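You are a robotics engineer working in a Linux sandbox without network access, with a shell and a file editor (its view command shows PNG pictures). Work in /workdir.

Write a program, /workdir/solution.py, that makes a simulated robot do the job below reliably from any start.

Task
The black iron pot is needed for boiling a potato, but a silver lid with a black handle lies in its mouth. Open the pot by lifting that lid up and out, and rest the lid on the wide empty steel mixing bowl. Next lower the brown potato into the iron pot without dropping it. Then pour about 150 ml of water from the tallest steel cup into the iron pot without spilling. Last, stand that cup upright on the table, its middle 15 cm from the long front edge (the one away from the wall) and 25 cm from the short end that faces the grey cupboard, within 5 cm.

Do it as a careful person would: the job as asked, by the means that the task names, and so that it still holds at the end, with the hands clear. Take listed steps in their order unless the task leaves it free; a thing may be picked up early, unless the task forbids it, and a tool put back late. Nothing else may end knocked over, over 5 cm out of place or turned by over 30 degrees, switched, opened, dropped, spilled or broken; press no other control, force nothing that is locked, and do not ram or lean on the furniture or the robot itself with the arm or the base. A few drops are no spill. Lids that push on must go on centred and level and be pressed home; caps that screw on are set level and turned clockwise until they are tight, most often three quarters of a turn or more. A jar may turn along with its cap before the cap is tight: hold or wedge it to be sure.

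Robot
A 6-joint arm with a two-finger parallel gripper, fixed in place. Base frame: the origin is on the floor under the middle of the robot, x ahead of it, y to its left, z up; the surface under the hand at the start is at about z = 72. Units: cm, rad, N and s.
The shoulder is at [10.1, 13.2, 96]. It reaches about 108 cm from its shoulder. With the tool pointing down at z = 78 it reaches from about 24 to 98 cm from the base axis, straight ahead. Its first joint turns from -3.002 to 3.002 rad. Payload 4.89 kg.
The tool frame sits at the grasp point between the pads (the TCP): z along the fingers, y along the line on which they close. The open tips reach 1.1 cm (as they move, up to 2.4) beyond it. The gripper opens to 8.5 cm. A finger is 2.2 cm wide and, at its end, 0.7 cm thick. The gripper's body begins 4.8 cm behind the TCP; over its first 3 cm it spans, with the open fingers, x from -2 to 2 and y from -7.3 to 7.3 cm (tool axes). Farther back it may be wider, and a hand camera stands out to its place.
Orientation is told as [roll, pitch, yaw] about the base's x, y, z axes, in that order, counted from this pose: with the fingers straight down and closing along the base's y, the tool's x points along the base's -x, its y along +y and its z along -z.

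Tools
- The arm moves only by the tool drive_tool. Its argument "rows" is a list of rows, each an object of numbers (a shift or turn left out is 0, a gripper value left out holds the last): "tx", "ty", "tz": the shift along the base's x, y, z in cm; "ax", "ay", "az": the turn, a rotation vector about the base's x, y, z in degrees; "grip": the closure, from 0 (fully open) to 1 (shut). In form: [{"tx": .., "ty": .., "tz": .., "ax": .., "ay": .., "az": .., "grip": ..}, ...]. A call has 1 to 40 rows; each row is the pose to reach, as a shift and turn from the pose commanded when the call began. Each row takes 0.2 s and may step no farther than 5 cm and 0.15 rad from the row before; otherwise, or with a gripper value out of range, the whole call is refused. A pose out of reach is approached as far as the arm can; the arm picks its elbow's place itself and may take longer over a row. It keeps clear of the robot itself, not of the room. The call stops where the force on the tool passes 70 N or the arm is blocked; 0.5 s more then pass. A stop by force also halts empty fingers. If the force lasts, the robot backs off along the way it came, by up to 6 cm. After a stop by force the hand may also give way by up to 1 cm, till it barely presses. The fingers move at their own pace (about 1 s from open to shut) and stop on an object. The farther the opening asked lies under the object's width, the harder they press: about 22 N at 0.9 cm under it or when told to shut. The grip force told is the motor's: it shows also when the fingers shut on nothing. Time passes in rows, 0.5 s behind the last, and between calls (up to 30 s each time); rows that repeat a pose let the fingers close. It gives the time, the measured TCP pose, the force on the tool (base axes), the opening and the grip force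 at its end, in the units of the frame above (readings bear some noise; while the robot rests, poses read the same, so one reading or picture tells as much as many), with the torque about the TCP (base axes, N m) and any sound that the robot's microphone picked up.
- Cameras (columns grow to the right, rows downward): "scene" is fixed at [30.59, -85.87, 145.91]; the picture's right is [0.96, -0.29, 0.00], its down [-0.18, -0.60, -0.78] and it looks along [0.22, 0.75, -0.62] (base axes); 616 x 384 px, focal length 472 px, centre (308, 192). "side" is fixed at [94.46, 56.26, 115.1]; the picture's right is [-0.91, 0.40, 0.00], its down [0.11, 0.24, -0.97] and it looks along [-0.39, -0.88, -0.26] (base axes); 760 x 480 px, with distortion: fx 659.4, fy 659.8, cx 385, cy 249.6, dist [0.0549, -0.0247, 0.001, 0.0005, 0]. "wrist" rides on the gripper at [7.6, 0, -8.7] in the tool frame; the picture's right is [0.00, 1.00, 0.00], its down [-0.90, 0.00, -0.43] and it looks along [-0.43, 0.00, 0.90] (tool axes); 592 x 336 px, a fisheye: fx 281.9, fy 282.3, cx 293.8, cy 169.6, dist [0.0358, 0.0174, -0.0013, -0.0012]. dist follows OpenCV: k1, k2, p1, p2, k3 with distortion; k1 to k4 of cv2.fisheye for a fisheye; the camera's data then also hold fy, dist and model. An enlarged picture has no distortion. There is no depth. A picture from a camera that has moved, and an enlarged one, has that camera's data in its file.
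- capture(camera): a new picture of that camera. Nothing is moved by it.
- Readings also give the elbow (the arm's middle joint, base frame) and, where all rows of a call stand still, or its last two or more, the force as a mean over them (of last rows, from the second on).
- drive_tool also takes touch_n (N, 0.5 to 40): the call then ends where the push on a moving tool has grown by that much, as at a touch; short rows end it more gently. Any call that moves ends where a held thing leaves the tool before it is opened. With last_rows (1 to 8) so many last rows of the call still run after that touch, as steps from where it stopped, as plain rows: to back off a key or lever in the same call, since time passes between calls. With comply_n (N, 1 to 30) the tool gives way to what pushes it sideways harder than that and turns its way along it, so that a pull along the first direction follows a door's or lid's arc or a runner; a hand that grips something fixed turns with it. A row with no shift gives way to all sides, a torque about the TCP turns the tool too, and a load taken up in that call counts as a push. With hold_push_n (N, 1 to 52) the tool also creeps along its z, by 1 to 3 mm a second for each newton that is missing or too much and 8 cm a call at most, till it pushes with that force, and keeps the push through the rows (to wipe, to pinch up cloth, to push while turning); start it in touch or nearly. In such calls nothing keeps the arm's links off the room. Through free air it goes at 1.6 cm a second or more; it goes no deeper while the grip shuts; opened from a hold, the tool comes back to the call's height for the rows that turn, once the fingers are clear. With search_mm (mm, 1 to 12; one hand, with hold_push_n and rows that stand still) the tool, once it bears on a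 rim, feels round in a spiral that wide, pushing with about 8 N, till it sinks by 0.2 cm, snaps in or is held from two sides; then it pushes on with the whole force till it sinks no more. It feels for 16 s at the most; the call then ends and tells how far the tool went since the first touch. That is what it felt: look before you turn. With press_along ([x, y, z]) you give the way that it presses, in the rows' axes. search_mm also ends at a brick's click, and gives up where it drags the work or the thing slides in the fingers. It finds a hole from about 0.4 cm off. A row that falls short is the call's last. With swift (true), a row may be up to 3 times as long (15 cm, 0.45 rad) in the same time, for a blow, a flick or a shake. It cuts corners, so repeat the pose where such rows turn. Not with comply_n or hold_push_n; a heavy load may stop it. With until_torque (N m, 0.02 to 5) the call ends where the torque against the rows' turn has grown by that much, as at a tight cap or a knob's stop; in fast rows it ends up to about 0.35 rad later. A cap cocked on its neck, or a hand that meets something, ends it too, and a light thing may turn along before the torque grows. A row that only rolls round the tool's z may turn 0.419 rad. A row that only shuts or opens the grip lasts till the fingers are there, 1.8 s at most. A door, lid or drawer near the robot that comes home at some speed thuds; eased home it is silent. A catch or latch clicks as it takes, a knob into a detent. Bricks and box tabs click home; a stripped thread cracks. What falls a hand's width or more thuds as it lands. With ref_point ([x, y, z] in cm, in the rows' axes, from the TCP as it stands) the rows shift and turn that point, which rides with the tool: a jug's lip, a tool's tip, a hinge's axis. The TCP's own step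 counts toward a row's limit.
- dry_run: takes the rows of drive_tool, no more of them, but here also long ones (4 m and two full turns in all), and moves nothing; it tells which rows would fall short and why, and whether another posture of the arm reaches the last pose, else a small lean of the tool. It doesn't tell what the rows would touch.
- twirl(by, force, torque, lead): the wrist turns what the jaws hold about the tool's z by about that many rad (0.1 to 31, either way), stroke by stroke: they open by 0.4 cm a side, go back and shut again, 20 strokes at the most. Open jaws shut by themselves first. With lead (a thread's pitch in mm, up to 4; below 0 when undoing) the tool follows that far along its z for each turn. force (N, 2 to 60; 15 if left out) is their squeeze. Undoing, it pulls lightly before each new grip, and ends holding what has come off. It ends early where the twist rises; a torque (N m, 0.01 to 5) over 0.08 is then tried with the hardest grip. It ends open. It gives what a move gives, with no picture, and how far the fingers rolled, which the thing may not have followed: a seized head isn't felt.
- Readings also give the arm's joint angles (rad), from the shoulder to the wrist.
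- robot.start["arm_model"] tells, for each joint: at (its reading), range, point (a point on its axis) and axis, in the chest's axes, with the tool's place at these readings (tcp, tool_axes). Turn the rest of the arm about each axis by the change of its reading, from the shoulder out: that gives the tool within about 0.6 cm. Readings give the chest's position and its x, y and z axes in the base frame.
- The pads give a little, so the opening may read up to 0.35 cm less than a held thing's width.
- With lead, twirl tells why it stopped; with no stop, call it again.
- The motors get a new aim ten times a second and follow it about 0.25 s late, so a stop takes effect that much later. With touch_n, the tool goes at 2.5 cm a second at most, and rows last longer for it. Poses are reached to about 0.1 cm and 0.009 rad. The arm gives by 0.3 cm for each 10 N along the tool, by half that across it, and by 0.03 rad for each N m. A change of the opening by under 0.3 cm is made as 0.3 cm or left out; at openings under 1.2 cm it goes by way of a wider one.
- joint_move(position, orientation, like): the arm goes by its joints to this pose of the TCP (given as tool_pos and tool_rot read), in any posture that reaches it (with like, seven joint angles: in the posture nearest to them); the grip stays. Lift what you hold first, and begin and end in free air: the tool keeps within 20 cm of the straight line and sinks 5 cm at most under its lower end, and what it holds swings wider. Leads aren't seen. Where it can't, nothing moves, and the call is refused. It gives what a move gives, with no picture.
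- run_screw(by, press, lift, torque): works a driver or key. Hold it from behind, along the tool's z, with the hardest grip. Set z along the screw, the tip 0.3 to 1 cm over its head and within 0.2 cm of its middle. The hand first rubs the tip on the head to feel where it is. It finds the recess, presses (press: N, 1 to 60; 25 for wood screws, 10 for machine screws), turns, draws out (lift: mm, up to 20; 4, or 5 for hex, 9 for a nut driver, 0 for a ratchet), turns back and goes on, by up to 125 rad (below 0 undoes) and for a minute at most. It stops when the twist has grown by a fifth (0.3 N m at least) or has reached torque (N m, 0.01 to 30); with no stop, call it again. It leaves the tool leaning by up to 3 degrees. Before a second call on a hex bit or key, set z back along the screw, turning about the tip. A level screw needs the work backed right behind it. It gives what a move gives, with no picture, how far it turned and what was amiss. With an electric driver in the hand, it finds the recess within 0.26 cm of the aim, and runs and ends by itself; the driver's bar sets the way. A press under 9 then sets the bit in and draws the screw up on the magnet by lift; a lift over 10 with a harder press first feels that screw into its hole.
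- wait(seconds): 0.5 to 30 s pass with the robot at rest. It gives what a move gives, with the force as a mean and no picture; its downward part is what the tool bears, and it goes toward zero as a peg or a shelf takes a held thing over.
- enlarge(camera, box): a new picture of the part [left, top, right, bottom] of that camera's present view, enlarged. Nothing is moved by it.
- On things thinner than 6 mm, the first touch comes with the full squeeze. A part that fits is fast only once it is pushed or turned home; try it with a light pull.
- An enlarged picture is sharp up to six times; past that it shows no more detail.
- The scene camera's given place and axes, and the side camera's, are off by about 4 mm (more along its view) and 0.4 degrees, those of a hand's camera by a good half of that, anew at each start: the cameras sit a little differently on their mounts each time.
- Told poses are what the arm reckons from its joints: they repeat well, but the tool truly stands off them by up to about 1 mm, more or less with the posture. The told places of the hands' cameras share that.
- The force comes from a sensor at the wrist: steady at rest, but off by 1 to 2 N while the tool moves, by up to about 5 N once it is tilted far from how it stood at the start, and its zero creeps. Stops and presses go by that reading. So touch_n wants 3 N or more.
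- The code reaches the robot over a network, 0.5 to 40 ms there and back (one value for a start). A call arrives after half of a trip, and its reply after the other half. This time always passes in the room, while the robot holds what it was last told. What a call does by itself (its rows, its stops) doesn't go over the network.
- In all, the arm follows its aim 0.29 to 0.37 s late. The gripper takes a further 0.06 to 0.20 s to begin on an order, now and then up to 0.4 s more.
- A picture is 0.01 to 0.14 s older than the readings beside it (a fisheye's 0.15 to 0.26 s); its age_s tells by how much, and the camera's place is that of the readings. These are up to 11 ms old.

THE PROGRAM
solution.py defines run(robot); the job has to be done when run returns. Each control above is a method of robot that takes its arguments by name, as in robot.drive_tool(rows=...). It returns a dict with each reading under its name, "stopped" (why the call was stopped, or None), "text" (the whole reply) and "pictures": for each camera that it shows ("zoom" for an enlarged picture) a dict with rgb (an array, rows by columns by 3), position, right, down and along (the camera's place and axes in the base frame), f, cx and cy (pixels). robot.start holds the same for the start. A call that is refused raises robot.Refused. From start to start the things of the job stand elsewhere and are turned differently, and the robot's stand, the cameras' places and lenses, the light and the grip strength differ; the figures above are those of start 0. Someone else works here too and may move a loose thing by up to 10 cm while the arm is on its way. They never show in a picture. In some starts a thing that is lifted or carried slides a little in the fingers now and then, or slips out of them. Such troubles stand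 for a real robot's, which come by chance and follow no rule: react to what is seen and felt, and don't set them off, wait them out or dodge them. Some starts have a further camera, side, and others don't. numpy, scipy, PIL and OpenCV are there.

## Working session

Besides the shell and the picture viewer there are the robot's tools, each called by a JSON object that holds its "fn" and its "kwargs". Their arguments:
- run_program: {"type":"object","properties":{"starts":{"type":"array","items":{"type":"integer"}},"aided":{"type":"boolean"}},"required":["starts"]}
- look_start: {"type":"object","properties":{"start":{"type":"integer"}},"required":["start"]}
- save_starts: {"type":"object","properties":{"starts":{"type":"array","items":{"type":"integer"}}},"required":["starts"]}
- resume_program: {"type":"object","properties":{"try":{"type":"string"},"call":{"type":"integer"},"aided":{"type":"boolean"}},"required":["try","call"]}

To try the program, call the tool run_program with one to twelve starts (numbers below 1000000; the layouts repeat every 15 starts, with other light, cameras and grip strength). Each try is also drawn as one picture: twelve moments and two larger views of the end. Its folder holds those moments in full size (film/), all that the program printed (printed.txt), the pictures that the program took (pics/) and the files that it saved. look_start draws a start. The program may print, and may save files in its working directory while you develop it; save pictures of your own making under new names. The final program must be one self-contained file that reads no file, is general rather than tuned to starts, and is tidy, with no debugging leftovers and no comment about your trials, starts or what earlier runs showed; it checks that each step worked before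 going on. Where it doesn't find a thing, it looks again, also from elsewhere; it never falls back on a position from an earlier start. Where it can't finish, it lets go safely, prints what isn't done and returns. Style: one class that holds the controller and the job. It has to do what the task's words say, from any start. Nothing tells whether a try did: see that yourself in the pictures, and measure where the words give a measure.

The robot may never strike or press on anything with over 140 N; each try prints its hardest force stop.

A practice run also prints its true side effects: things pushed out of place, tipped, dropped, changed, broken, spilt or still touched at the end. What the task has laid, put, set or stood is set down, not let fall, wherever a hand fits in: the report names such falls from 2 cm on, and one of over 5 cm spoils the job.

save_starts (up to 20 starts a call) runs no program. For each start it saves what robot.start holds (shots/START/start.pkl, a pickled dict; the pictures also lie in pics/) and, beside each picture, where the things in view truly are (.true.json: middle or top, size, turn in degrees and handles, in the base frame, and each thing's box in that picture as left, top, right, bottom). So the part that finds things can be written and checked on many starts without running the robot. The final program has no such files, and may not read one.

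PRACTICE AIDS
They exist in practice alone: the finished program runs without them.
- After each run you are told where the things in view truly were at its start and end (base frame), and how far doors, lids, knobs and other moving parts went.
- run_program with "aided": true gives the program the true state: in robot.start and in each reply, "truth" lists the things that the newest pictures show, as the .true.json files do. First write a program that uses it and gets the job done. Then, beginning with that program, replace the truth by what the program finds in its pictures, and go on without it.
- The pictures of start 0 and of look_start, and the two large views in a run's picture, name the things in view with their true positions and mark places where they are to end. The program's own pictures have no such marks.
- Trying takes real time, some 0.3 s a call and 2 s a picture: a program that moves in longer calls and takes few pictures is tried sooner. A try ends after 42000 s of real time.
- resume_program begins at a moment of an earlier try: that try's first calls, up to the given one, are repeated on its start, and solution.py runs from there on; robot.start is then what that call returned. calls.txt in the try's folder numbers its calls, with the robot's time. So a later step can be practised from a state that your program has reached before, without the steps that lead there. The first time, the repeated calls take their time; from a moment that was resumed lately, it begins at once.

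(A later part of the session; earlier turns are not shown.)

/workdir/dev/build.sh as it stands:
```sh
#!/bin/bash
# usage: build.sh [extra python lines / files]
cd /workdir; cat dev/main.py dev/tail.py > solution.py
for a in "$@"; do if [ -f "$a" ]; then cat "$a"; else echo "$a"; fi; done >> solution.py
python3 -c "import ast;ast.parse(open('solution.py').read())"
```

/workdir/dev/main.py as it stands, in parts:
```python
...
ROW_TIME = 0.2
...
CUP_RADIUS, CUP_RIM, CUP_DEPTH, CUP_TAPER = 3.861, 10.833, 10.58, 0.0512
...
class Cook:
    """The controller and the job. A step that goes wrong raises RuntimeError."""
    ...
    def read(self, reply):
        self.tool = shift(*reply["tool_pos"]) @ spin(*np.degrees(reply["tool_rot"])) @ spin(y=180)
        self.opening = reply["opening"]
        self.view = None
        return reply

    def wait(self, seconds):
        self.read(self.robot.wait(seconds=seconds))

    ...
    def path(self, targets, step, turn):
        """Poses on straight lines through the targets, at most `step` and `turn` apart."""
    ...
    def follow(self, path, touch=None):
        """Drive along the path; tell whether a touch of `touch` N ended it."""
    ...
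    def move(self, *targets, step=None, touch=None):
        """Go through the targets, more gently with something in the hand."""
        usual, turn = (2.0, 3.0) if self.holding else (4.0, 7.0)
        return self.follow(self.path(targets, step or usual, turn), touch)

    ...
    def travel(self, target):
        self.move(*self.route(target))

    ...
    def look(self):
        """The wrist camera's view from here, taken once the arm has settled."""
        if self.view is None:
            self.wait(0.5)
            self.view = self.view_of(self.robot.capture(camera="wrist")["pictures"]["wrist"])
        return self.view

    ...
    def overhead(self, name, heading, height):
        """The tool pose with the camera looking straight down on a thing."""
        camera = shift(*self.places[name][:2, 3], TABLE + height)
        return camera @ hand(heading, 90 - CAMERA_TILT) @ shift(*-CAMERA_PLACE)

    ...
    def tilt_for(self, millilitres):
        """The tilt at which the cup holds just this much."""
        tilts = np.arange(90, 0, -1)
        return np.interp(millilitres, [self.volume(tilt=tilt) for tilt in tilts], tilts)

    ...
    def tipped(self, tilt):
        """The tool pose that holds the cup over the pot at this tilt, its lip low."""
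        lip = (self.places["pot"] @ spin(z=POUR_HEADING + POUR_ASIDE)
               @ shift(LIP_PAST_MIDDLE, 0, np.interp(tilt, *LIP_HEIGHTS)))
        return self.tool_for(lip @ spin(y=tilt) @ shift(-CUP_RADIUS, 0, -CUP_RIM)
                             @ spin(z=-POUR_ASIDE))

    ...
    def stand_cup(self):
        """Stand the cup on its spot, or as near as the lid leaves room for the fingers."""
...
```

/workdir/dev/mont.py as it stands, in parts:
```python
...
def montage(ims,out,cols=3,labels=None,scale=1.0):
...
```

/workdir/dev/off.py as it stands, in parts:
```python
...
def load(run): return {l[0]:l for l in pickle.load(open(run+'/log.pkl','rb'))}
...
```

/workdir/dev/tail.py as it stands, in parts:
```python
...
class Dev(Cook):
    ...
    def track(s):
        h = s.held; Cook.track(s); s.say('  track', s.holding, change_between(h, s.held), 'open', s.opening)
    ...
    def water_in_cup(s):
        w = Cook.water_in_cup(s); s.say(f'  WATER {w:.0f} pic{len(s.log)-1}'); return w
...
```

View /workdir/pics/m.png

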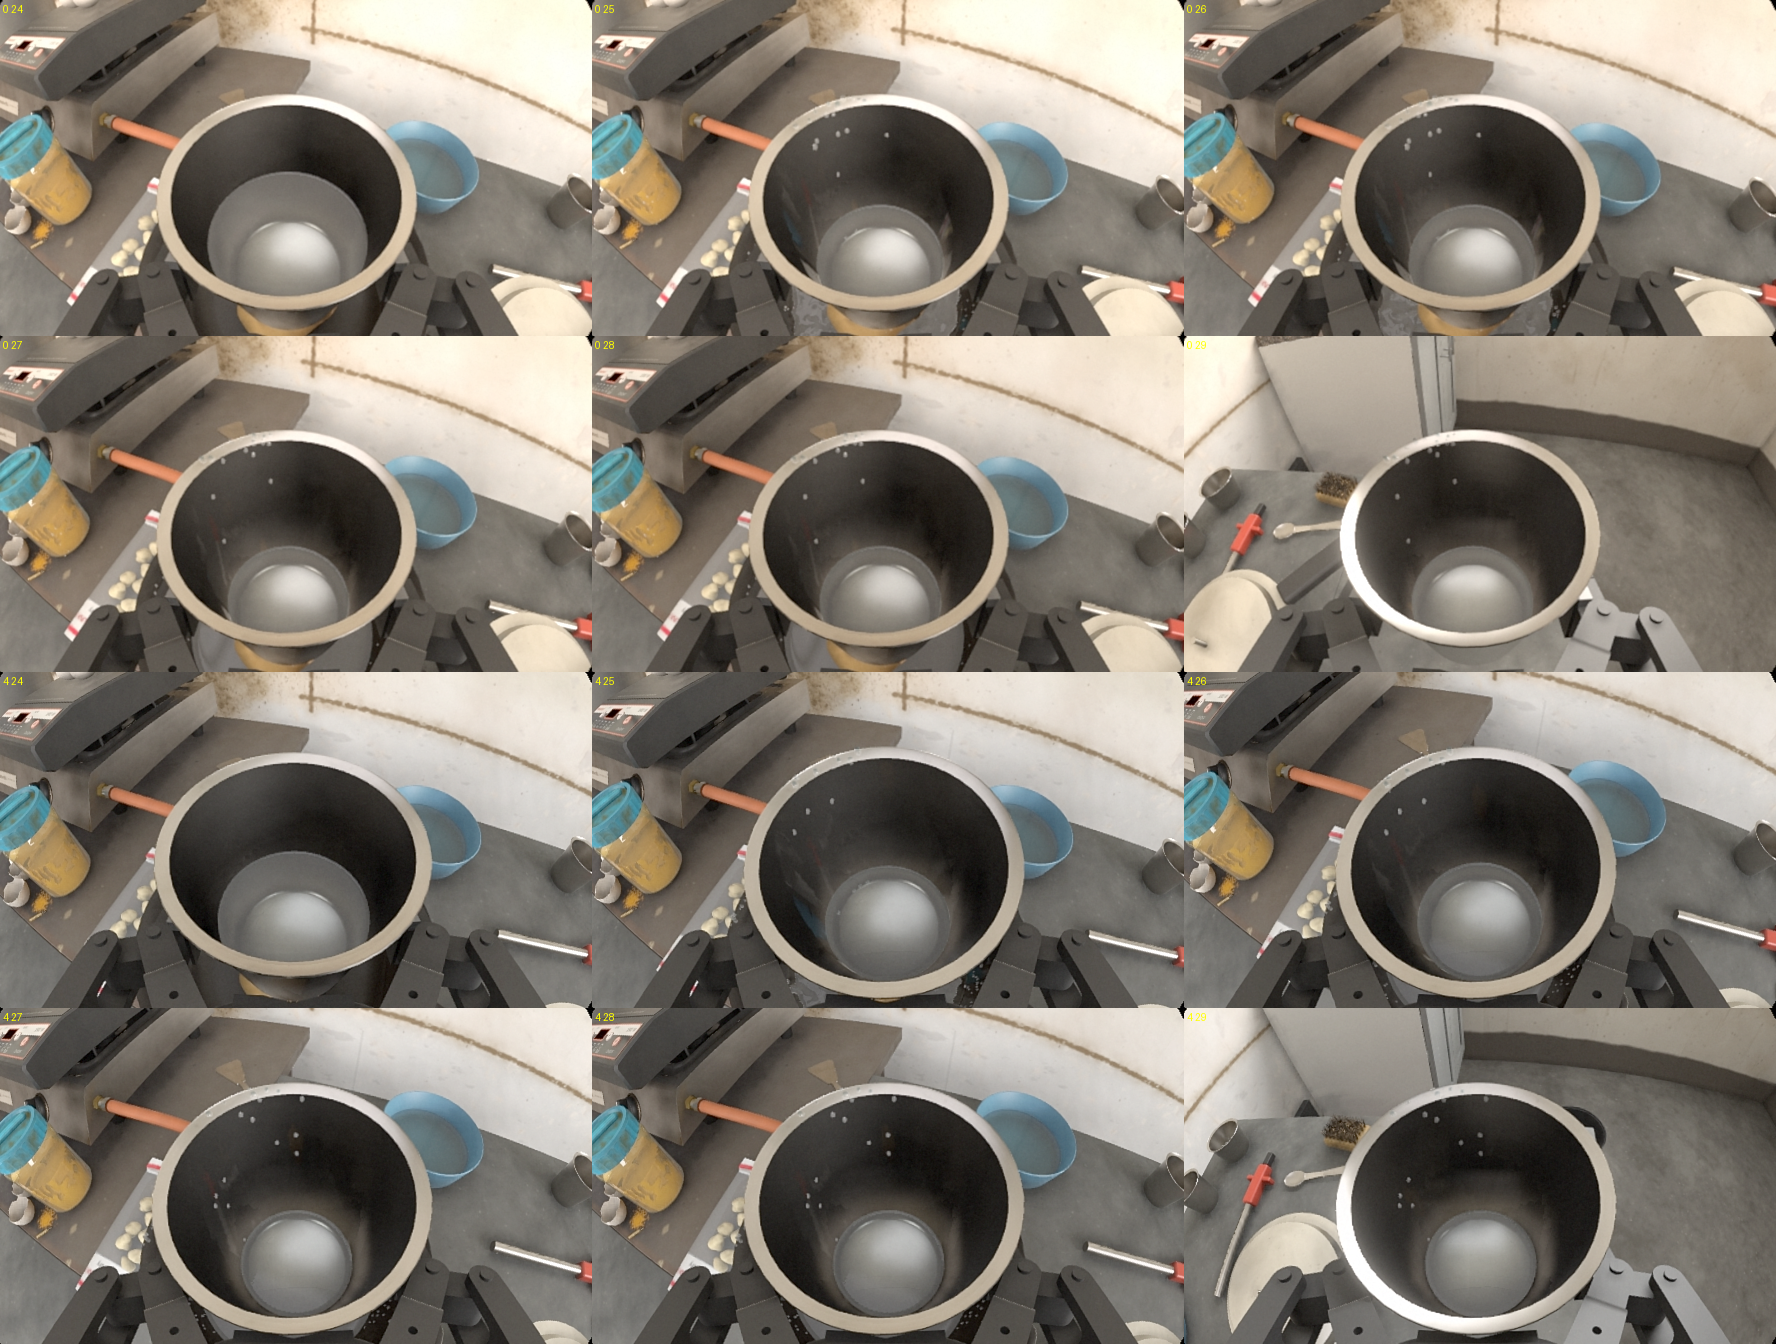

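View /workdir/runs/013_start0/film.png

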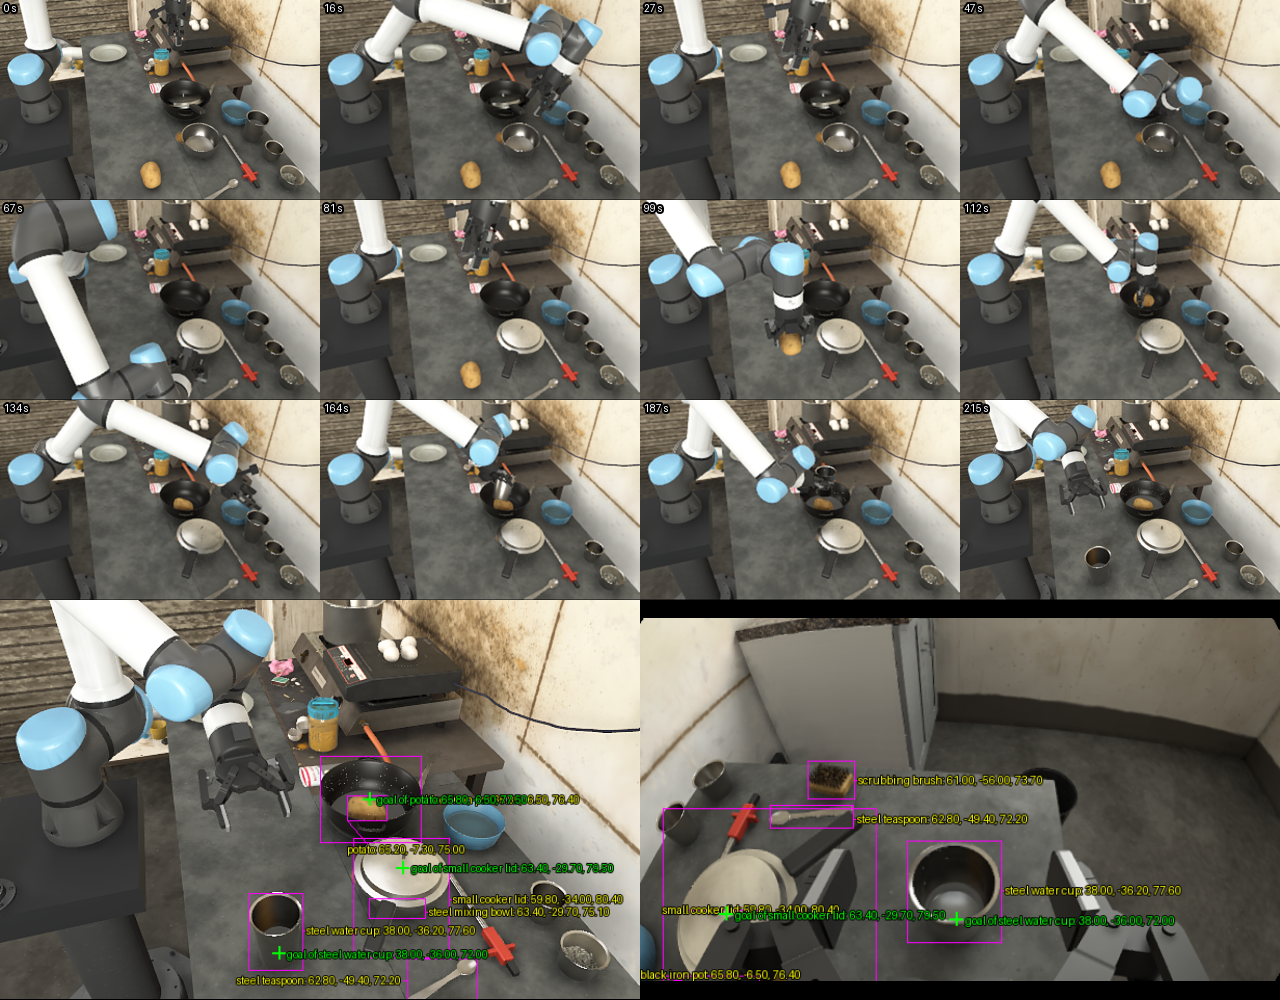

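```bash
cd /workdir; ls runs/013_start0/film runs/013_start0; python3 - <<'EOF'
import sys,glob,numpy as np
from PIL import Image
sys.path.insert(0,'dev');from mont import montage
ims=[]
for s in (0,4):
    F=sorted(glob.glob(f'runs/013_start{s}/film/*.png'))
    for f in F[-5:]: print(f,Image.open(f).size)
    for f in (F[8],F[9],F[11]):
        i=Image.open(f).convert('RGB');w,h=i.size;i=i.crop((int(w*.42),int(h*.25),int(w*.8),int(h*.75)));ims.append(np.array(i.resize((640,int(640*i.height/i.width)),Image.LANCZOS)))
montage(ims,'pics/m.png',3)
EOF
```

```text
runs/013_start0:
calls.txt
film
film.png
log.pkl
log.txt
pics
printed.txt
solution.py
state116.pkl
state124.pkl

runs/013_start0/film:
00_0s.png
01_16s.png
02_27s.png
03_47s.png
04_67s.png
05_81s.png
06_99s.png
07_112s.png
08_134s.png
09_164s.png
10_187s.png
11_215s.png
runs/013_start0/film/07_112s.png (640, 400)
runs/013_start0/film/08_134s.png (640, 400)
runs/013_start0/film/09_164s.png (640, 400)
runs/013_start0/film/10_187s.png (640, 400)
runs/013_start0/film/11_215s.png (640, 400)
runs/013_start4/film/07_115s.png (640, 400)
runs/013_start4/film/08_137s.png (640, 400)
runs/013_start4/film/09_164s.png (640, 400)
runs/013_start4/film/10_189s.png (640, 400)
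runs/013_start4/film/11_217s.png (640, 400)
```

View /workdir/pics/m.png

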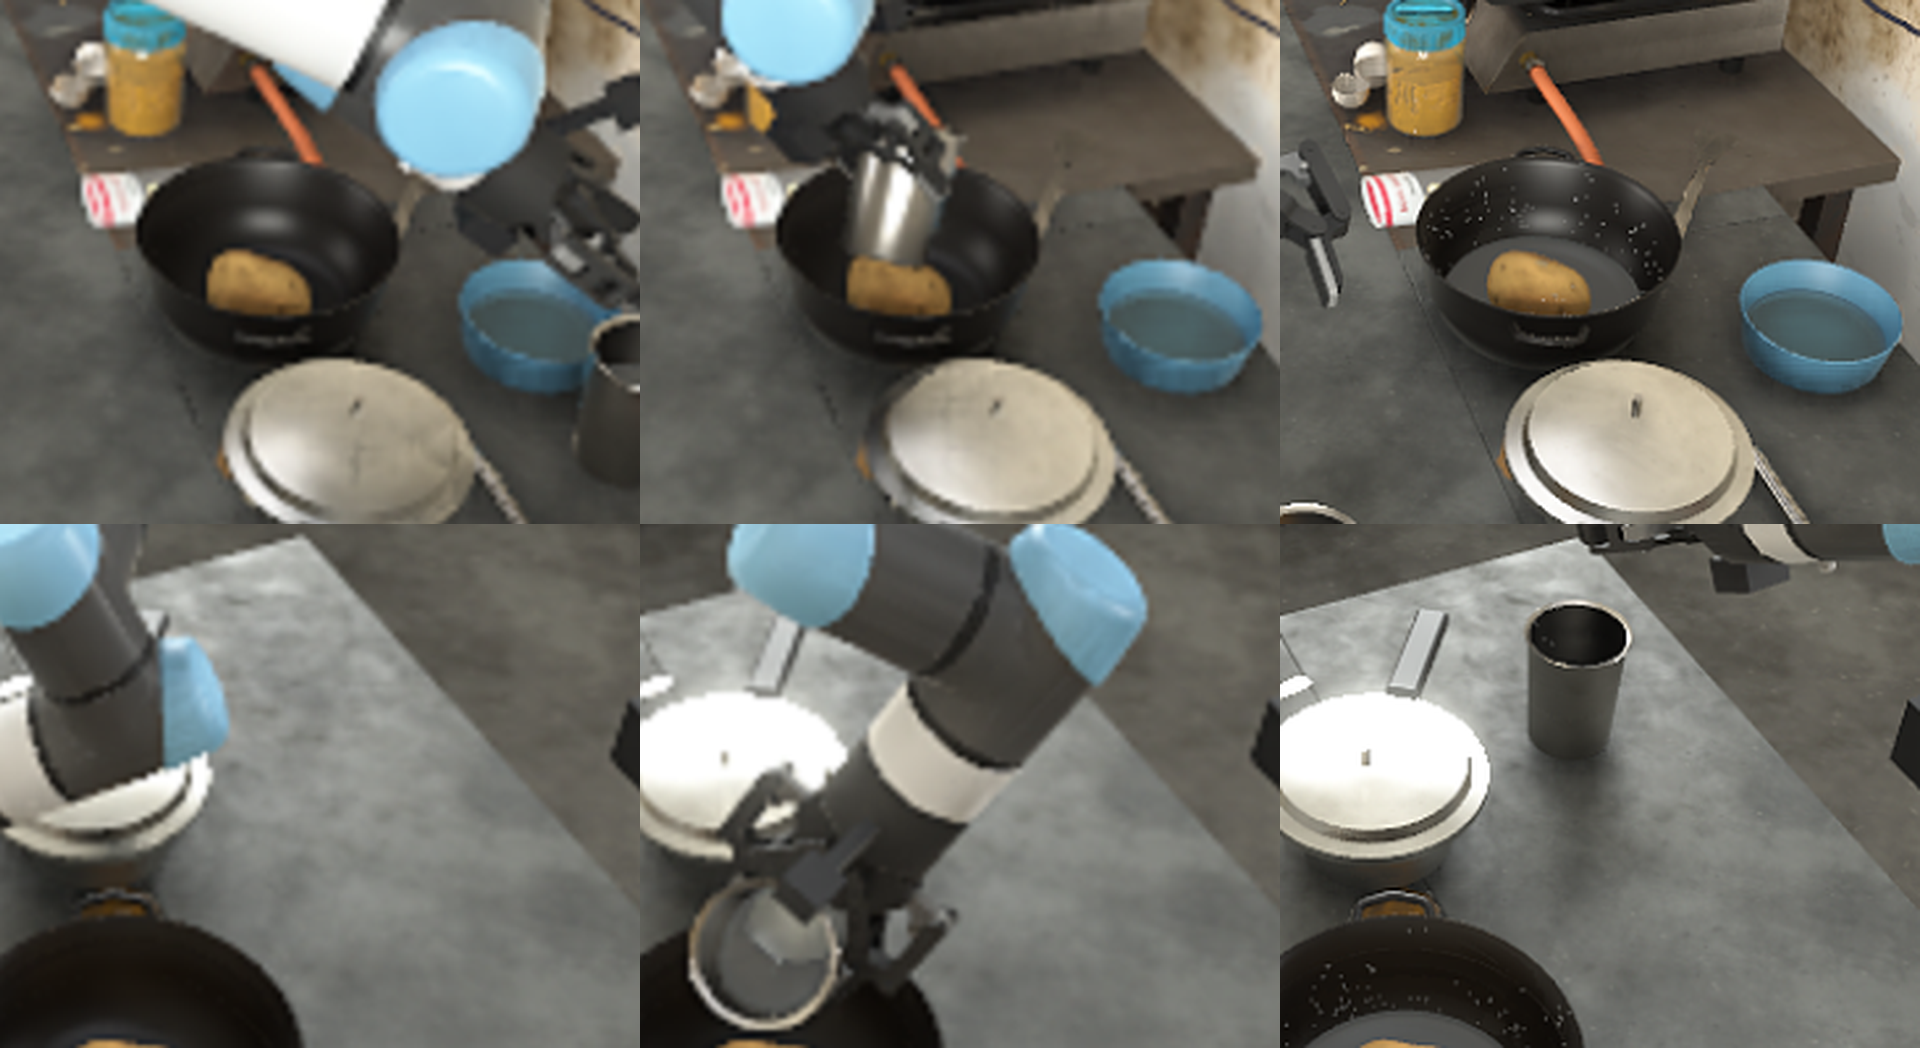

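```bash
cd /workdir; cat > dev/flow.py <<'EOF'
exec(open('/workdir/dev/off.py').read())
from scipy.optimize import least_squares
from scipy.interpolate import RegularGridInterpolator as RG
C=Cook(Fake)
d=np.linspace(0,CUP_DEPTH,200);r=CUP_RADIUS-CUP_TAPER*d
def vol(t,h):
    t=np.radians(t);c=np.clip((CUP_RADIUS-(d*np.cos(t)+h)/np.sin(t))/r,-1,1);return np.trapezoid(r*r*(np.arccos(c)-c*np.sqrt(1-c*c)),d)
TH=np.arange(20,95,.5);H=np.linspace(0,3,61);VT=np.array([[vol(t,h) for h in H] for t in TH])
def sim(V,angles,k,h0,off=0):
    t=np.arange(0,len(angles)*.2+.5,.02);a=np.interp(t,np.arange(len(angles))*.2,angles);f=a[0];q=0
    for x in a:
        f+=(x-f)*.02/.12;th=np.clip(f-off,20,94);i=int((th-20)*2);w=(th-20)*2-i;h=np.interp(V,VT[i]*(1-w)+VT[i+1]*w,H)
        Q=k*max(h-h0,0)**2/np.sqrt(np.sin(np.radians(th)));V-=Q*.02;q=max(q,Q)
    return V,q
def prof(present,last,rate=10,hold=1):
    first=C.tilt_for(present)-6;return np.r_[np.linspace(first,last,int((last-first)/(rate*.2))+2),[last]*hold,np.arange(last-5,0,-5),0]
D=[(246.6,C.tilt_for(96.6)+4,123.2,0),(123.2,C.tilt_for(86.6)+4,96,.5),(192.4,C.tilt_for(42.4)+4,108,6.7),(108,C.tilt_for(32.4)+4,37,0)]
f=lambda p:[sim(v,prof(v,l),p[0],p[1],o+p[2])[0]-e for v,l,e,o in D]+[p[2]*1.5]
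s=least_squares(f,[80,.15,0],diff_step=1e-2);print(s.x,s.fun)
for rate,hold in ((10,1),(7,1),(10,3),(7,3)):
    print(rate,hold,end=': ')
    for v,w in ((247,97),(220,70),(192,42),(123,97),(110,97),(95,70),(60,42),(108,42)):
        L=np.arange(2,10,.25);R=[sim(v,prof(v,C.tilt_for(w)+l,rate,hold),*s.x) for l in L];l=np.interp(-w,[-x[0] for x in R],L);print(f'{v}>{w} lag {l:.1f} q {R[int((l-2)*4)][1]:.0f}',end=' | ')
    print()
EOF
python3 dev/flow.py
```

```text
[39.8  -0.21  0.75] [-0.2  -2.22 -2.84  5.24  1.13]
10 1: 247>97 lag 7.5 q 72 | 220>70 lag 7.2 q 69 | 192>42 lag 6.7 q 66 | 123>97 lag 4.2 q 24 | 110>97 lag 2.0 q 9 | 95>70 lag 3.8 q 22 | 60>42 lag 2.4 q 13 | 108>42 lag 5.8 q 49 | 
7 1: 247>97 lag 6.2 q 53 | 220>70 lag 6.0 q 50 | 192>42 lag 5.5 q 48 | 123>97 lag 3.5 q 19 | 110>97 lag 2.0 q 9 | 95>70 lag 3.3 q 19 | 60>42 lag 2.0 q 12 | 108>42 lag 4.8 q 37 | 
10 3: 247>97 lag 5.6 q 72 | 220>70 lag 5.2 q 68 | 192>42 lag 4.7 q 66 | 123>97 lag 2.6 q 18 | 110>97 lag 2.0 q 9 | 95>70 lag 2.3 q 17 | 60>42 lag 2.0 q 12 | 108>42 lag 4.0 q 45 | 
7 3: 247>97 lag 4.8 q 53 | 220>70 lag 4.4 q 50 | 192>42 lag 3.9 q 48 | 123>97 lag 2.3 q 15 | 110>97 lag 2.0 q 9 | 95>70 lag 2.0 q 14 | 60>42 lag 2.0 q 12 | 108>42 lag 3.4 q 36 | 
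```

```bash
cd /workdir; cat > dev/resume.py <<'EOF'
import sys,base64
print(f"STATE={base64.b64encode(open(sys.argv[1],'rb').read()).decode()!r}")
print('''
import base64
def restore(robot):
    d = Dev(robot); st = pickle.loads(base64.b64decode(STATE)); st.pop('tool'); st.pop('opening'); d.__dict__.update(st); return d
''')
EOF
cat >> dev/tail.py <<'EOF'
def inspect(d):
    d.travel(d.overhead('pot', -10, 40)); d.look()
    for box in ([130, 0, 300, 170], [290, 0, 460, 170], [130, 150, 300, 320], [290, 150, 460, 320]):
        r = d.robot.enlarge(camera='wrist', box=box); d.log.append(('Z', r['pictures']['zoom'], d.tool[:3, 3].copy(), d.tool[:3, :3].copy()))
EOF
cat > dev/exp.py <<'EOF'
POURING=True
def run(robot):
    d = restore(robot)
    try:
        first, last = d.tilt_for(d.fill) - 6, d.tilt_for(d.fill - 150) + LAG
        sweep = np.linspace(first, last, int((last - first) / (RATE * ROW_TIME)) + 2)
        d.follow([d.tipped(t) for t in np.arange(0, first, 3)])
        d.follow([d.tipped(t) for t in np.r_[sweep, [last] * HOLD, np.arange(last - 5, 0, -5), 0]])
        d.wait(2); d.track(); d.move(d.tipped(0)); print('left', d.water_in_cup(), 'of', d.fill)
        d.stand_cup(); inspect(d)
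    finally: pickle.dump(d.log, open('log.pkl', 'wb'))
EOF
python3 dev/resume.py runs/013_start0/state116.pkl > dev/state.py; dev/build.sh dev/state.py 'LAG,RATE,HOLD=7.3,10,1' dev/exp.py; sed -n 112,120p runs/013_start0/calls.txt
```

```text
112 155.0 s wait
113 155.0 s capture
114 159.2 s drive_tool
115 160.2 s wait
116 160.2 s capture
117 163.9 s drive_tool
118 171.0 s drive_tool
119 173.5 s wait
120 174.5 s wait
```

{"fn": "resume_program", "kwargs": {"try": "013_start0", "call": 115, "aided": true}}

```text
start 0: the program ran to its end; ended at 203 s after 28 calls; force stops 0; side effects: none; picture: runs/014_start0/film.png
truly, at the start (base frame, cm): small cooker lid middle [65.8, -11.1, 80.4], turned -90.0 degrees; steel mixing bowl middle [63.4, -29.7, 75.1], turned -2.0 degrees; potato middle [41.7, -38.3, 74.6], turned 91.0 degrees; black iron pot middle [65.8, -6.5, 76.4], turned -90.0 degrees; steel water cup middle [86.0, -31.0, 77.6], turned -90.0 degrees; cooking table top [58.5, 13.4, 72.0], turned -90.0 degrees; soya chunk middle [61.3, 9.1, 72.9], turned -148.0 degrees; open soya chunk packet middle [63.5, 10.4, 73.4]; soya chunk middle [63.9, 9.6, 72.8], turned 108.0 degrees; soya chunk middle [59.7, 9.9, 72.7], turned -88.0 degrees; soya chunk middle [65.7, 9.8, 72.9], turned 11.0 degrees; soya chunk middle [61.9, 11.8, 72.8], turned -171.0 degrees; soya chunk middle [63.9, 11.7, 72.7], turned 52.0 degrees; blue jar lid middle [64.8, 26.1, 83.8], turned -90.0 degrees; soya chunk middle [68.8, 10.5, 73.0], turned -77.0 degrees; soya chunk middle [67.1, 11.5, 72.8], turned -47.0 degrees
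truly, at the end (base frame, cm): small cooker lid middle [59.8, -34.0, 80.4], turned -128.0 degrees; steel mixing bowl middle [63.4, -29.7, 75.1], turned -1.0 degrees; potato middle [65.2, -7.3, 75.0], turned 147.0 degrees; black iron pot middle [65.8, -6.5, 76.4], turned -90.0 degrees; steel water cup middle [38.0, -36.2, 77.6], turned -154.0 degrees; open soya chunk packet middle [63.5, 10.4, 73.4]; soya chunk middle [63.9, 9.6, 72.8], turned 104.0 degrees; soya chunk middle [65.7, 9.8, 72.9], turned 11.0 degrees; soya chunk middle [68.8, 10.5, 73.0], turned -74.0 degrees; soya chunk middle [61.9, 11.8, 72.8], turned -173.0 degrees; soya chunk middle [63.9, 11.7, 72.7], turned 53.0 degrees; soya chunk middle [67.1, 11.5, 72.8], turned -47.0 degrees; blue jar lid middle [64.8, 26.1, 83.8], turned -90.0 degrees; bowl of soapy water middle [86.0, -18.0, 74.3], turned -90.0 degrees; gas hose middle [75.2, 5.4, 65.1]; power key middle [74.4, 30.3, 89.8], slid to -0.0 (shut 0.0, open 0.2)
truly, parts that move: lighter plunger slides from 0 (shut) to 12 (open) mm: -0 at the start, -0 to -0 on the way, -0 at the end; power key slides from 0 (shut) to 2 (open) mm: -0 at the start, -0 to -0 on the way, -0 at the end
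left 92.90355765516307 of 246.62331944184223
```

```bash
cd /workdir; cat > dev/zz.py <<'EOF'
import pickle,sys,numpy as np,cv2
sys.path.insert(0,'dev');from mont import montage
ims=[];lab=[]
for r in sys.argv[1:]:
    for l in pickle.load(open(f'runs/{r}/log.pkl','rb')):
        if l[0]=='Z': ims.append(cv2.resize((255*(l[1]['rgb']/255.)**.75).astype(np.uint8),(600,600) if len(sys.argv)==2 else (470,470),interpolation=cv2.INTER_AREA));lab.append(r)
montage(ims,'pics/m.png',2 if len(sys.argv)==2 else 4,lab)
EOF
python3 dev/zz.py 014_start0
```

```text
(no output)
```

View /workdir/pics/m.png

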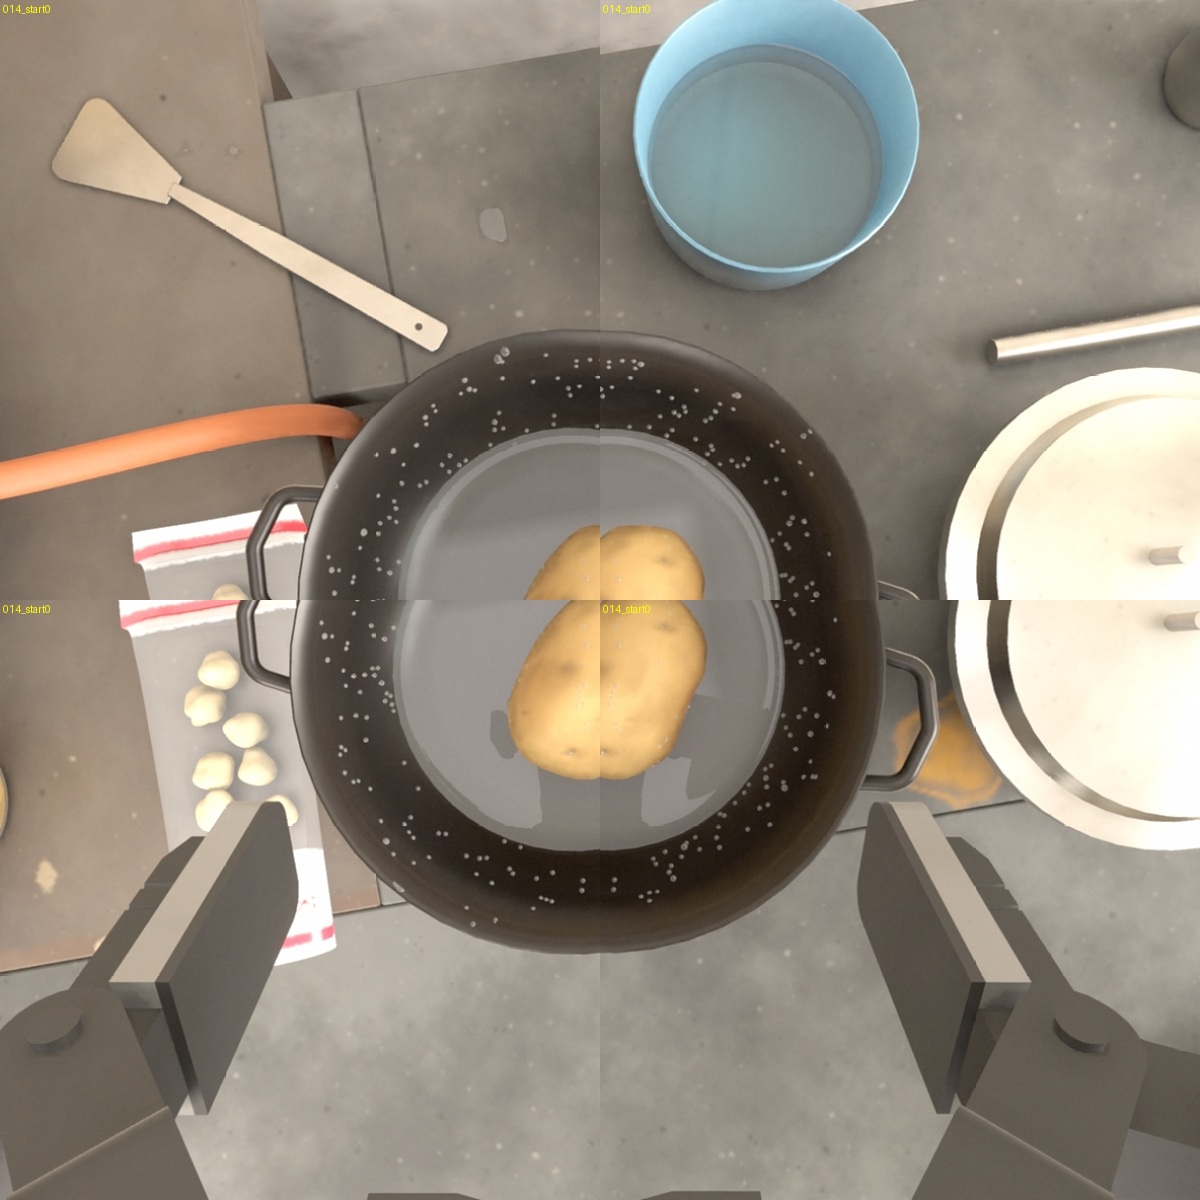

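```bash
cd /workdir && sed -n 1,330p dev/main.py
```

```text
"""Open the iron pot, put the potato in, add 150 ml of water and stand the cup aside.

Lengths are in cm, angles in degrees, and poses are 4 x 4 matrices in the base frame.
Things are found by matching models of their outlines to the wrist camera's pictures.
"""
from itertools import product
from types import SimpleNamespace

import cv2
import numpy as np
from numpy.linalg import inv, norm
from scipy.spatial.transform import Rotation


def shift(x=0.0, y=0.0, z=0.0):
    pose = np.eye(4)
    pose[:3, 3] = x, y, z
    return pose


def spin(x=0.0, y=0.0, z=0.0):
    """A turn about x, then y, then z."""
    pose = np.eye(4)
    pose[:3, :3] = Rotation.from_euler("xyz", [x, y, z], degrees=True).as_matrix()
    return pose


def nudge(change):
    """The pose given by a shift and a rotation vector."""
    pose = shift(*change[:3])
    pose[:3, :3] = Rotation.from_rotvec(change[3:], degrees=True).as_matrix()
    return pose


def change_between(start, end):
    """The shift and rotation vector, in base axes, that lead from one pose to another."""
    turn = Rotation.from_matrix(end[:3, :3] @ start[:3, :3].T)
    return np.r_[end[:3, 3] - start[:3, 3], turn.as_rotvec(degrees=True)]


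def hand(heading, pitch):
    """Fingers pointing towards `heading` and `pitch` below level, camera on top."""
    return spin(180, pitch - 90, heading)


def place(pose, points):
    return points @ pose[:3, :3].T + pose[:3, 3]


def bearing(vector):
    return np.degrees(np.arctan2(vector[1], vector[0]))


def apart(first, second):
    """The level distance between two poses."""
    return norm(first[:2, 3] - second[:2, 3])


def ring(radius, height, sign=0, width=None, power=2.0, count=72):
    """Outline rows of a circle or rounded oval: point, outward normal and contrast.

    The contrast's sign is +1 where it is brighter outside, -1 inside, 0 if either.
    """
    angles = np.linspace(0, 2 * np.pi, count, endpoint=False)
    rays = np.c_[np.cos(angles), np.sin(angles)]
    axes = np.array([radius, width or radius])
    points = rays / norm(rays / axes, power, axis=1, keepdims=True)
    normals = np.sign(points) * abs(points / axes) ** (power - 1) / axes
    normals /= norm(normals, axis=1, keepdims=True)
    return np.c_[points, np.full(count, height), normals, np.full(count, sign)]


def edge(start, end, normal, sign=0, count=20):
    """Outline rows of a straight edge."""
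    return np.c_[np.linspace(start, end, count), np.tile([*normal, sign], (count, 1))]


def model(outline, least=0.0, play=0.2, share=0.55, yaws=(0,)):
    """What is known of a thing's looks.

    least: the support that proves it; play: how far its edges may lie off the outline;
    share: how much of the outline has to be in sight; yaws: the turns to try.
    """
    return SimpleNamespace(points=outline[:, :3], normals=outline[:, 3:5] @ np.eye(2, 3),
                           signs=outline[:, 5], least=least, play=play, share=share, yaws=yaws)


TABLE = 72.0
TRAVEL_HEIGHT = 98.0
BASE_AXIS = np.array([6.0, 0.0])
CAMERA_PLACE, CAMERA_TILT = np.array([7.6, 0.0, -8.7]), 25.5
FULL_OPENING = 8.5
ROW_TIME = 0.2
WORK_AREA = ((10.0, 104.0), (-76.0, 20.0))
ATTEMPTS = 4

WATER_ML, WATER_TOLERANCE = 150.0, 20.0
GOAL_FROM_CORNER = (15.0, 25.0)

# Each thing's frame lies in the middle of its underside, x along its length or handle.
BOWL_HEIGHT = 6.2
POT_FLOOR, POT_RADIUS = 0.4, 10.5
POTATO_MIDDLE = 2.6
DOME_RADIUS, DOME_HEIGHT = 7.21, 1.98
LID_IN_POT = shift(0.68, 0, 4.14) @ spin(y=-25)
LID_GRASP = shift(12.7, 0, 1.3)
CUP_GRASP = shift(z=6.5) @ hand(0, 25) @ shift(z=-0.7)
CUP_LIFT = 14.0
CUP_RADIUS, CUP_RIM, CUP_DEPTH, CUP_TAPER = 3.861, 10.833, 10.58, 0.0512

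DISC = np.r_[ring(8.83, 0.76), ring(7.58, 0.975, count=48),
             ring(DOME_RADIUS, DOME_HEIGHT, count=48)]
HANDLE = np.r_[edge((9.5, 1.37, 1.25), (19, 1.37, 1.25), (0, 1)),
               edge((9.5, -1.37, 1.25), (19, -1.37, 1.25), (0, -1)),
               edge((8.7, -0.9, 1.55), (8.7, 0.9, 1.55), (-1, 0), 1, 6),
               edge((19.26, -0.9, 1.25), (19.26, 0.9, 1.25), (1, 0), 0, 6)]
CORNER = np.r_[edge((0, 1, 0), (0, 45, 0), (-1, 0), -1, 150),
               edge((1, 0, 0), (30, 0, 0), (0, -1), -1, 150)]
MODELS = {
    "bowl": model(np.r_[ring(7.264, 6.075, -1), ring(6.861, 5.844, 1)], least=0.45),
    "cup": model(np.r_[ring(4.289, 11.03, -1), ring(CUP_RADIUS, CUP_RIM, 1)], least=0.42),
    "pot": model(ring(11.16, 8.6, 1, count=144), least=0.38, play=0.6),
    "potato": model(ring(4.55, 2.7, -1, width=3.3, power=2.4), least=0.6, play=0.8,
                    share=0.9, yaws=range(0, 180, 12)),
    "table corner": model(CORNER, least=0.68, play=0.8, share=0.85, yaws=range(-12, 13)),
    "lid": model(np.r_[DISC, HANDLE], least=0.45),
    "lid disc": model(DISC),
    "lid handle": model(HANDLE, least=0.38),
}

# Things as upright cylinders (x, radius, height) and the open hand as balls (x, y, z, radius).
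BODIES = {
    "bowl": [(0, 7.3, BOWL_HEIGHT)],
    "cup": [(0, 4.3, 11.2)],
    "pot": [(0, 11.2, 8.8)],
    "potato": [(-1.3, 3.3, 5.3), (1.3, 3.3, 5.3)],
    "lid": [(0, 8.9, 2.0), (0, 0.6, 4.4)] + [(x, 1.5, 2.0) for x in (10, 12, 14, 16, 18)],
}
HAND_BALLS = np.array(
    [(0, side * y, z, radius) for side in (-1, 1) for y, z, radius in
     ((4.3, 0.3, 1.2), (4.6, -1.7, 1.3), (5.4, -4.2, 1.8), (4.0, -6.5, 2.0))]
    + [(0, 0, -8, 3.0), (-4.2, 0, -10, 1.7), (8.3, 0, -10, 2.6),
       (0, 0, -13, 3.9), (0, 0, -18, 4.6), (0, 0, -24, 5.2)])
CUP_BALLS = np.array([(0, 0, 0.7, 4.2), (-3.6, 0, 2.4, 4.0)])

# Views over the table from the arm's starting posture, and with its wrist folded under.
LOOKOUTS = [shift(44, -32, 116) @ hand(180, 72), shift(62, -8, 110) @ hand(90, 82),
            shift(64, -38, 110) @ hand(90, 82), shift(44, -8, 114) @ hand(180, 80),
            shift(72, -24, 112) @ hand(180, 90), shift(36, -46, 114) @ hand(150, 80)]
FOLDED_LOOKOUTS = [shift(66, -22, 100) @ hand(-22, 40), shift(66, -36, 106) @ hand(-30, 50),
                   shift(68, -8, 106) @ hand(-10, 50), shift(52, -26, 106) @ hand(-45, 60)]
FOLDED_JOINTS = [-0.75, 0.2, 0.0, 1.9, 0.1, -0.7, -0.3]

# The pour: the hand's heading, the cup's tipping direction from it, and the lip's path.
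POUR_HEADING, POUR_ASIDE = 20.0, 30.0
LIP_PAST_MIDDLE = 2.5
LIP_HEIGHTS = ((0, 20, 40, 50, 60, 70, 80), (21.0, 19.5, 16.5, 14.7, 13.0, 11.5, 10.0))
POUR_RATE, POUR_LAG = 10.0, 4.0


class Cook:
    """The controller and the job. A step that goes wrong raises RuntimeError."""

    def __init__(self, robot):
        self.robot = robot
        self.mount = np.eye(4)   # how the wrist camera sits off its told place
        self.calibrated = False
        self.places = {}         # where each thing was last seen or put
        self.holding = None      # the name of the thing in the fingers
        self.held = None         # its pose in the tool frame
        self.taken_at = None     # the tool's pose when it was picked up
        self.folded = False      # whether the wrist is folded under
        self.goal = None         # where the cup is to stand
        self.fill = None         # ml in the cup before any pouring
        self.water = None        # ml in the cup now
        self.lookouts = LOOKOUTS
        self.read(robot.start)

    # ------------------------------------------------------------------ moving

    def read(self, reply):
        self.tool = shift(*reply["tool_pos"]) @ spin(*np.degrees(reply["tool_rot"])) @ spin(y=180)
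        self.opening = reply["opening"]
        self.view = None
        return reply

    def wait(self, seconds):
        self.read(self.robot.wait(seconds=seconds))

    def rows(self, path):
        keys = ("tx", "ty", "tz", "ax", "ay", "az")
        return [dict(zip(keys, change_between(self.tool, pose).tolist())) for pose in path]

    def path(self, targets, step, turn):
        """Poses on straight lines through the targets, at most `step` and `turn` apart."""
        poses = [self.tool]
        for target in targets:
            start = poses[-1]
            change = change_between(start, target)
            count = int(max(norm(change[:3]) / step, norm(change[3:]) / turn) + 0.99)
            for share in np.arange(1, count + 1) / count:
                pose = nudge(share * change) @ shift(*-start[:3, 3]) @ start
                poses.append(shift(*start[:3, 3]) @ pose)
        return poses[1:]

    def follow(self, path, touch=None):
        """Drive along the path; tell whether a touch of `touch` N ended it."""
        options = {"touch_n": touch} if touch else {}
        for first in range(0, len(path), 40):
            part = path[first:first + 40]
            stopped = self.read(self.robot.drive_tool(rows=self.rows(part), **options))["stopped"]
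            if self.holding and self.opening < 1.5:
                raise RuntimeError(f"the {self.holding} slipped out of the fingers")
            if touch and stopped and "as much as was asked" in stopped:
                return True
            if stopped:
                raise RuntimeError(f"a move was stopped: {stopped}")
            miss = change_between(self.tool, part[-1])
            if norm(miss[:3]) > 1.5 or norm(miss[3:]) > 4:
                raise RuntimeError("the arm fell short of a pose")
        return False

    def move(self, *targets, step=None, touch=None):
        """Go through the targets, more gently with something in the hand."""
        usual, turn = (2.0, 3.0) if self.holding else (4.0, 7.0)
        return self.follow(self.path(targets, step or usual, turn), touch)

    def reachable(self, *targets):
        path = self.path(targets, 15.0, 20.0)
        return not path or "would fall short" not in self.robot.dry_run(rows=self.rows(path))

    def raised(self, pose, height=TRAVEL_HEIGHT):
        return shift(z=max(0.0, height - pose[2, 3])) @ pose

    def route(self, target):
        """The way to a pose: up, over everything and down, never the wrong way round."""
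        start, end = self.raised(self.tool), self.raised(target)
        turn = norm(change_between(start, end)[3:])
        if apart(start, end) < 3 and turn < 20:
            return [target]
        if self.folded or turn < 120:
            return [start, end, target]
        return [start, shift(*(start[:3, 3] + end[:3, 3]) / 2) @ hand(150, 85), end, target]

    def travel(self, target):
        self.move(*self.route(target))

    def fold_wrist(self):
        """Change to the posture in which the hand can point level and away from the robot."""
        if self.folded:
            return
        self.travel(shift(62, -10, 104) @ hand(60, 15))
        angles = Rotation.from_matrix((hand(10, 15) @ spin(y=180))[:3, :3]).as_euler("xyz")
        self.read(self.robot.joint_move(position=[66, -12, 104], orientation=angles.tolist(),
                                        like=FOLDED_JOINTS))
        self.folded, self.lookouts = True, FOLDED_LOOKOUTS

    def clearance(self, tool, name):
        """The gap between the hand at this pose and all known things but the named one."""
        balls = np.r_[HAND_BALLS, CUP_BALLS] if name == "cup" else HAND_BALLS
        gaps = [np.inf]
        for other in self.places.keys() & BODIES.keys() - {name}:
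            for x, radius, height in BODIES[other]:
                offsets = place(tool, balls[:, :3]) - place(self.places[other], np.array([x, 0, height]))
                beside = np.maximum(norm(offsets[:, :2], axis=1) - radius, 0)
                gaps.append(min(np.hypot(beside, np.maximum(offsets[:, 2], 0)) - balls[:, 3]))
        return min(gaps)

    def choose(self, options, room, way):
        """The first option with enough room, else the roomiest, whose way is in reach."""
        for option in sorted(options, key=lambda option: -min(room(option), 1.0)):
            if self.reachable(*way(option)):
                return option
        raise RuntimeError("no suitable pose is in reach")

    # ---------------------------------------------------------------- gripping

    def set_opening(self, width):
        grip = float(np.clip(1 - width / FULL_OPENING, 0, 1))
        self.read(self.robot.drive_tool(rows=[{"grip": grip}]))

    def grasp(self, name, least, most):
        """Shut the fingers on a thing and check that its width is between them."""
        self.set_opening(0)
        if not least < self.opening < most:
            raise RuntimeError(f"the fingers missed the {name}")
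        self.holding, self.taken_at = name, self.tool
        self.held = inv(self.tool) @ self.places[name]

    def tool_for(self, pose):
        """The tool's pose that brings the held thing to this pose."""
        return pose @ inv(self.held)

    def lower(self, tool, early):
        """Go down until the held thing stands, no more than `early` cm above the tool pose."""
        self.move(shift(z=early + 1.0) @ tool, step=2.0)
        for _ in range(2):
            if not self.move(shift(z=-1.2) @ tool, step=0.3, touch=4):
                break
            if self.tool[2, 3] < tool[2, 3] + early:
                return
        raise RuntimeError(f"the {self.holding} did not come to rest where it should")

    def release(self):
        """Open the fingers and draw them clear of what they held or reached for."""
        name, self.holding = self.holding, None
        if name:
            self.places[name] = self.tool @ self.held
        self.set_opening(max(self.opening + 1.2, 6.0))
        if self.folded:
            self.move(self.backed_off(self.tool, 8), step=1.5)
        self.move(self.raised(self.tool, min(self.tool[2, 3] + 10, TRAVEL_HEIGHT)), step=2.0)

    @staticmethod
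    def backed_off(tool, distance):
        """A pose on the slanting line along which the hand comes to the cup and leaves it."""
        return tool @ shift(0.26 * distance, 0, -0.97 * distance)

    def let_go(self):
        """Put back whatever is held, open the hand and raise it."""
        try:
            if self.holding and self.opening > 1.5:
                above = shift(z=14) @ self.taken_at
                self.move(self.raised(self.tool, above[2, 3]), step=2.0)
                self.move(shift(*self.tool[:3, 3] - above[:3, 3]) @ above, above)
                self.move(shift(z=-3) @ self.taken_at, step=0.4, touch=5)
        except (RuntimeError, self.robot.Refused) as trouble:
            print(f"Putting the {self.holding} back: {trouble}.")
        try:
            self.release()
```

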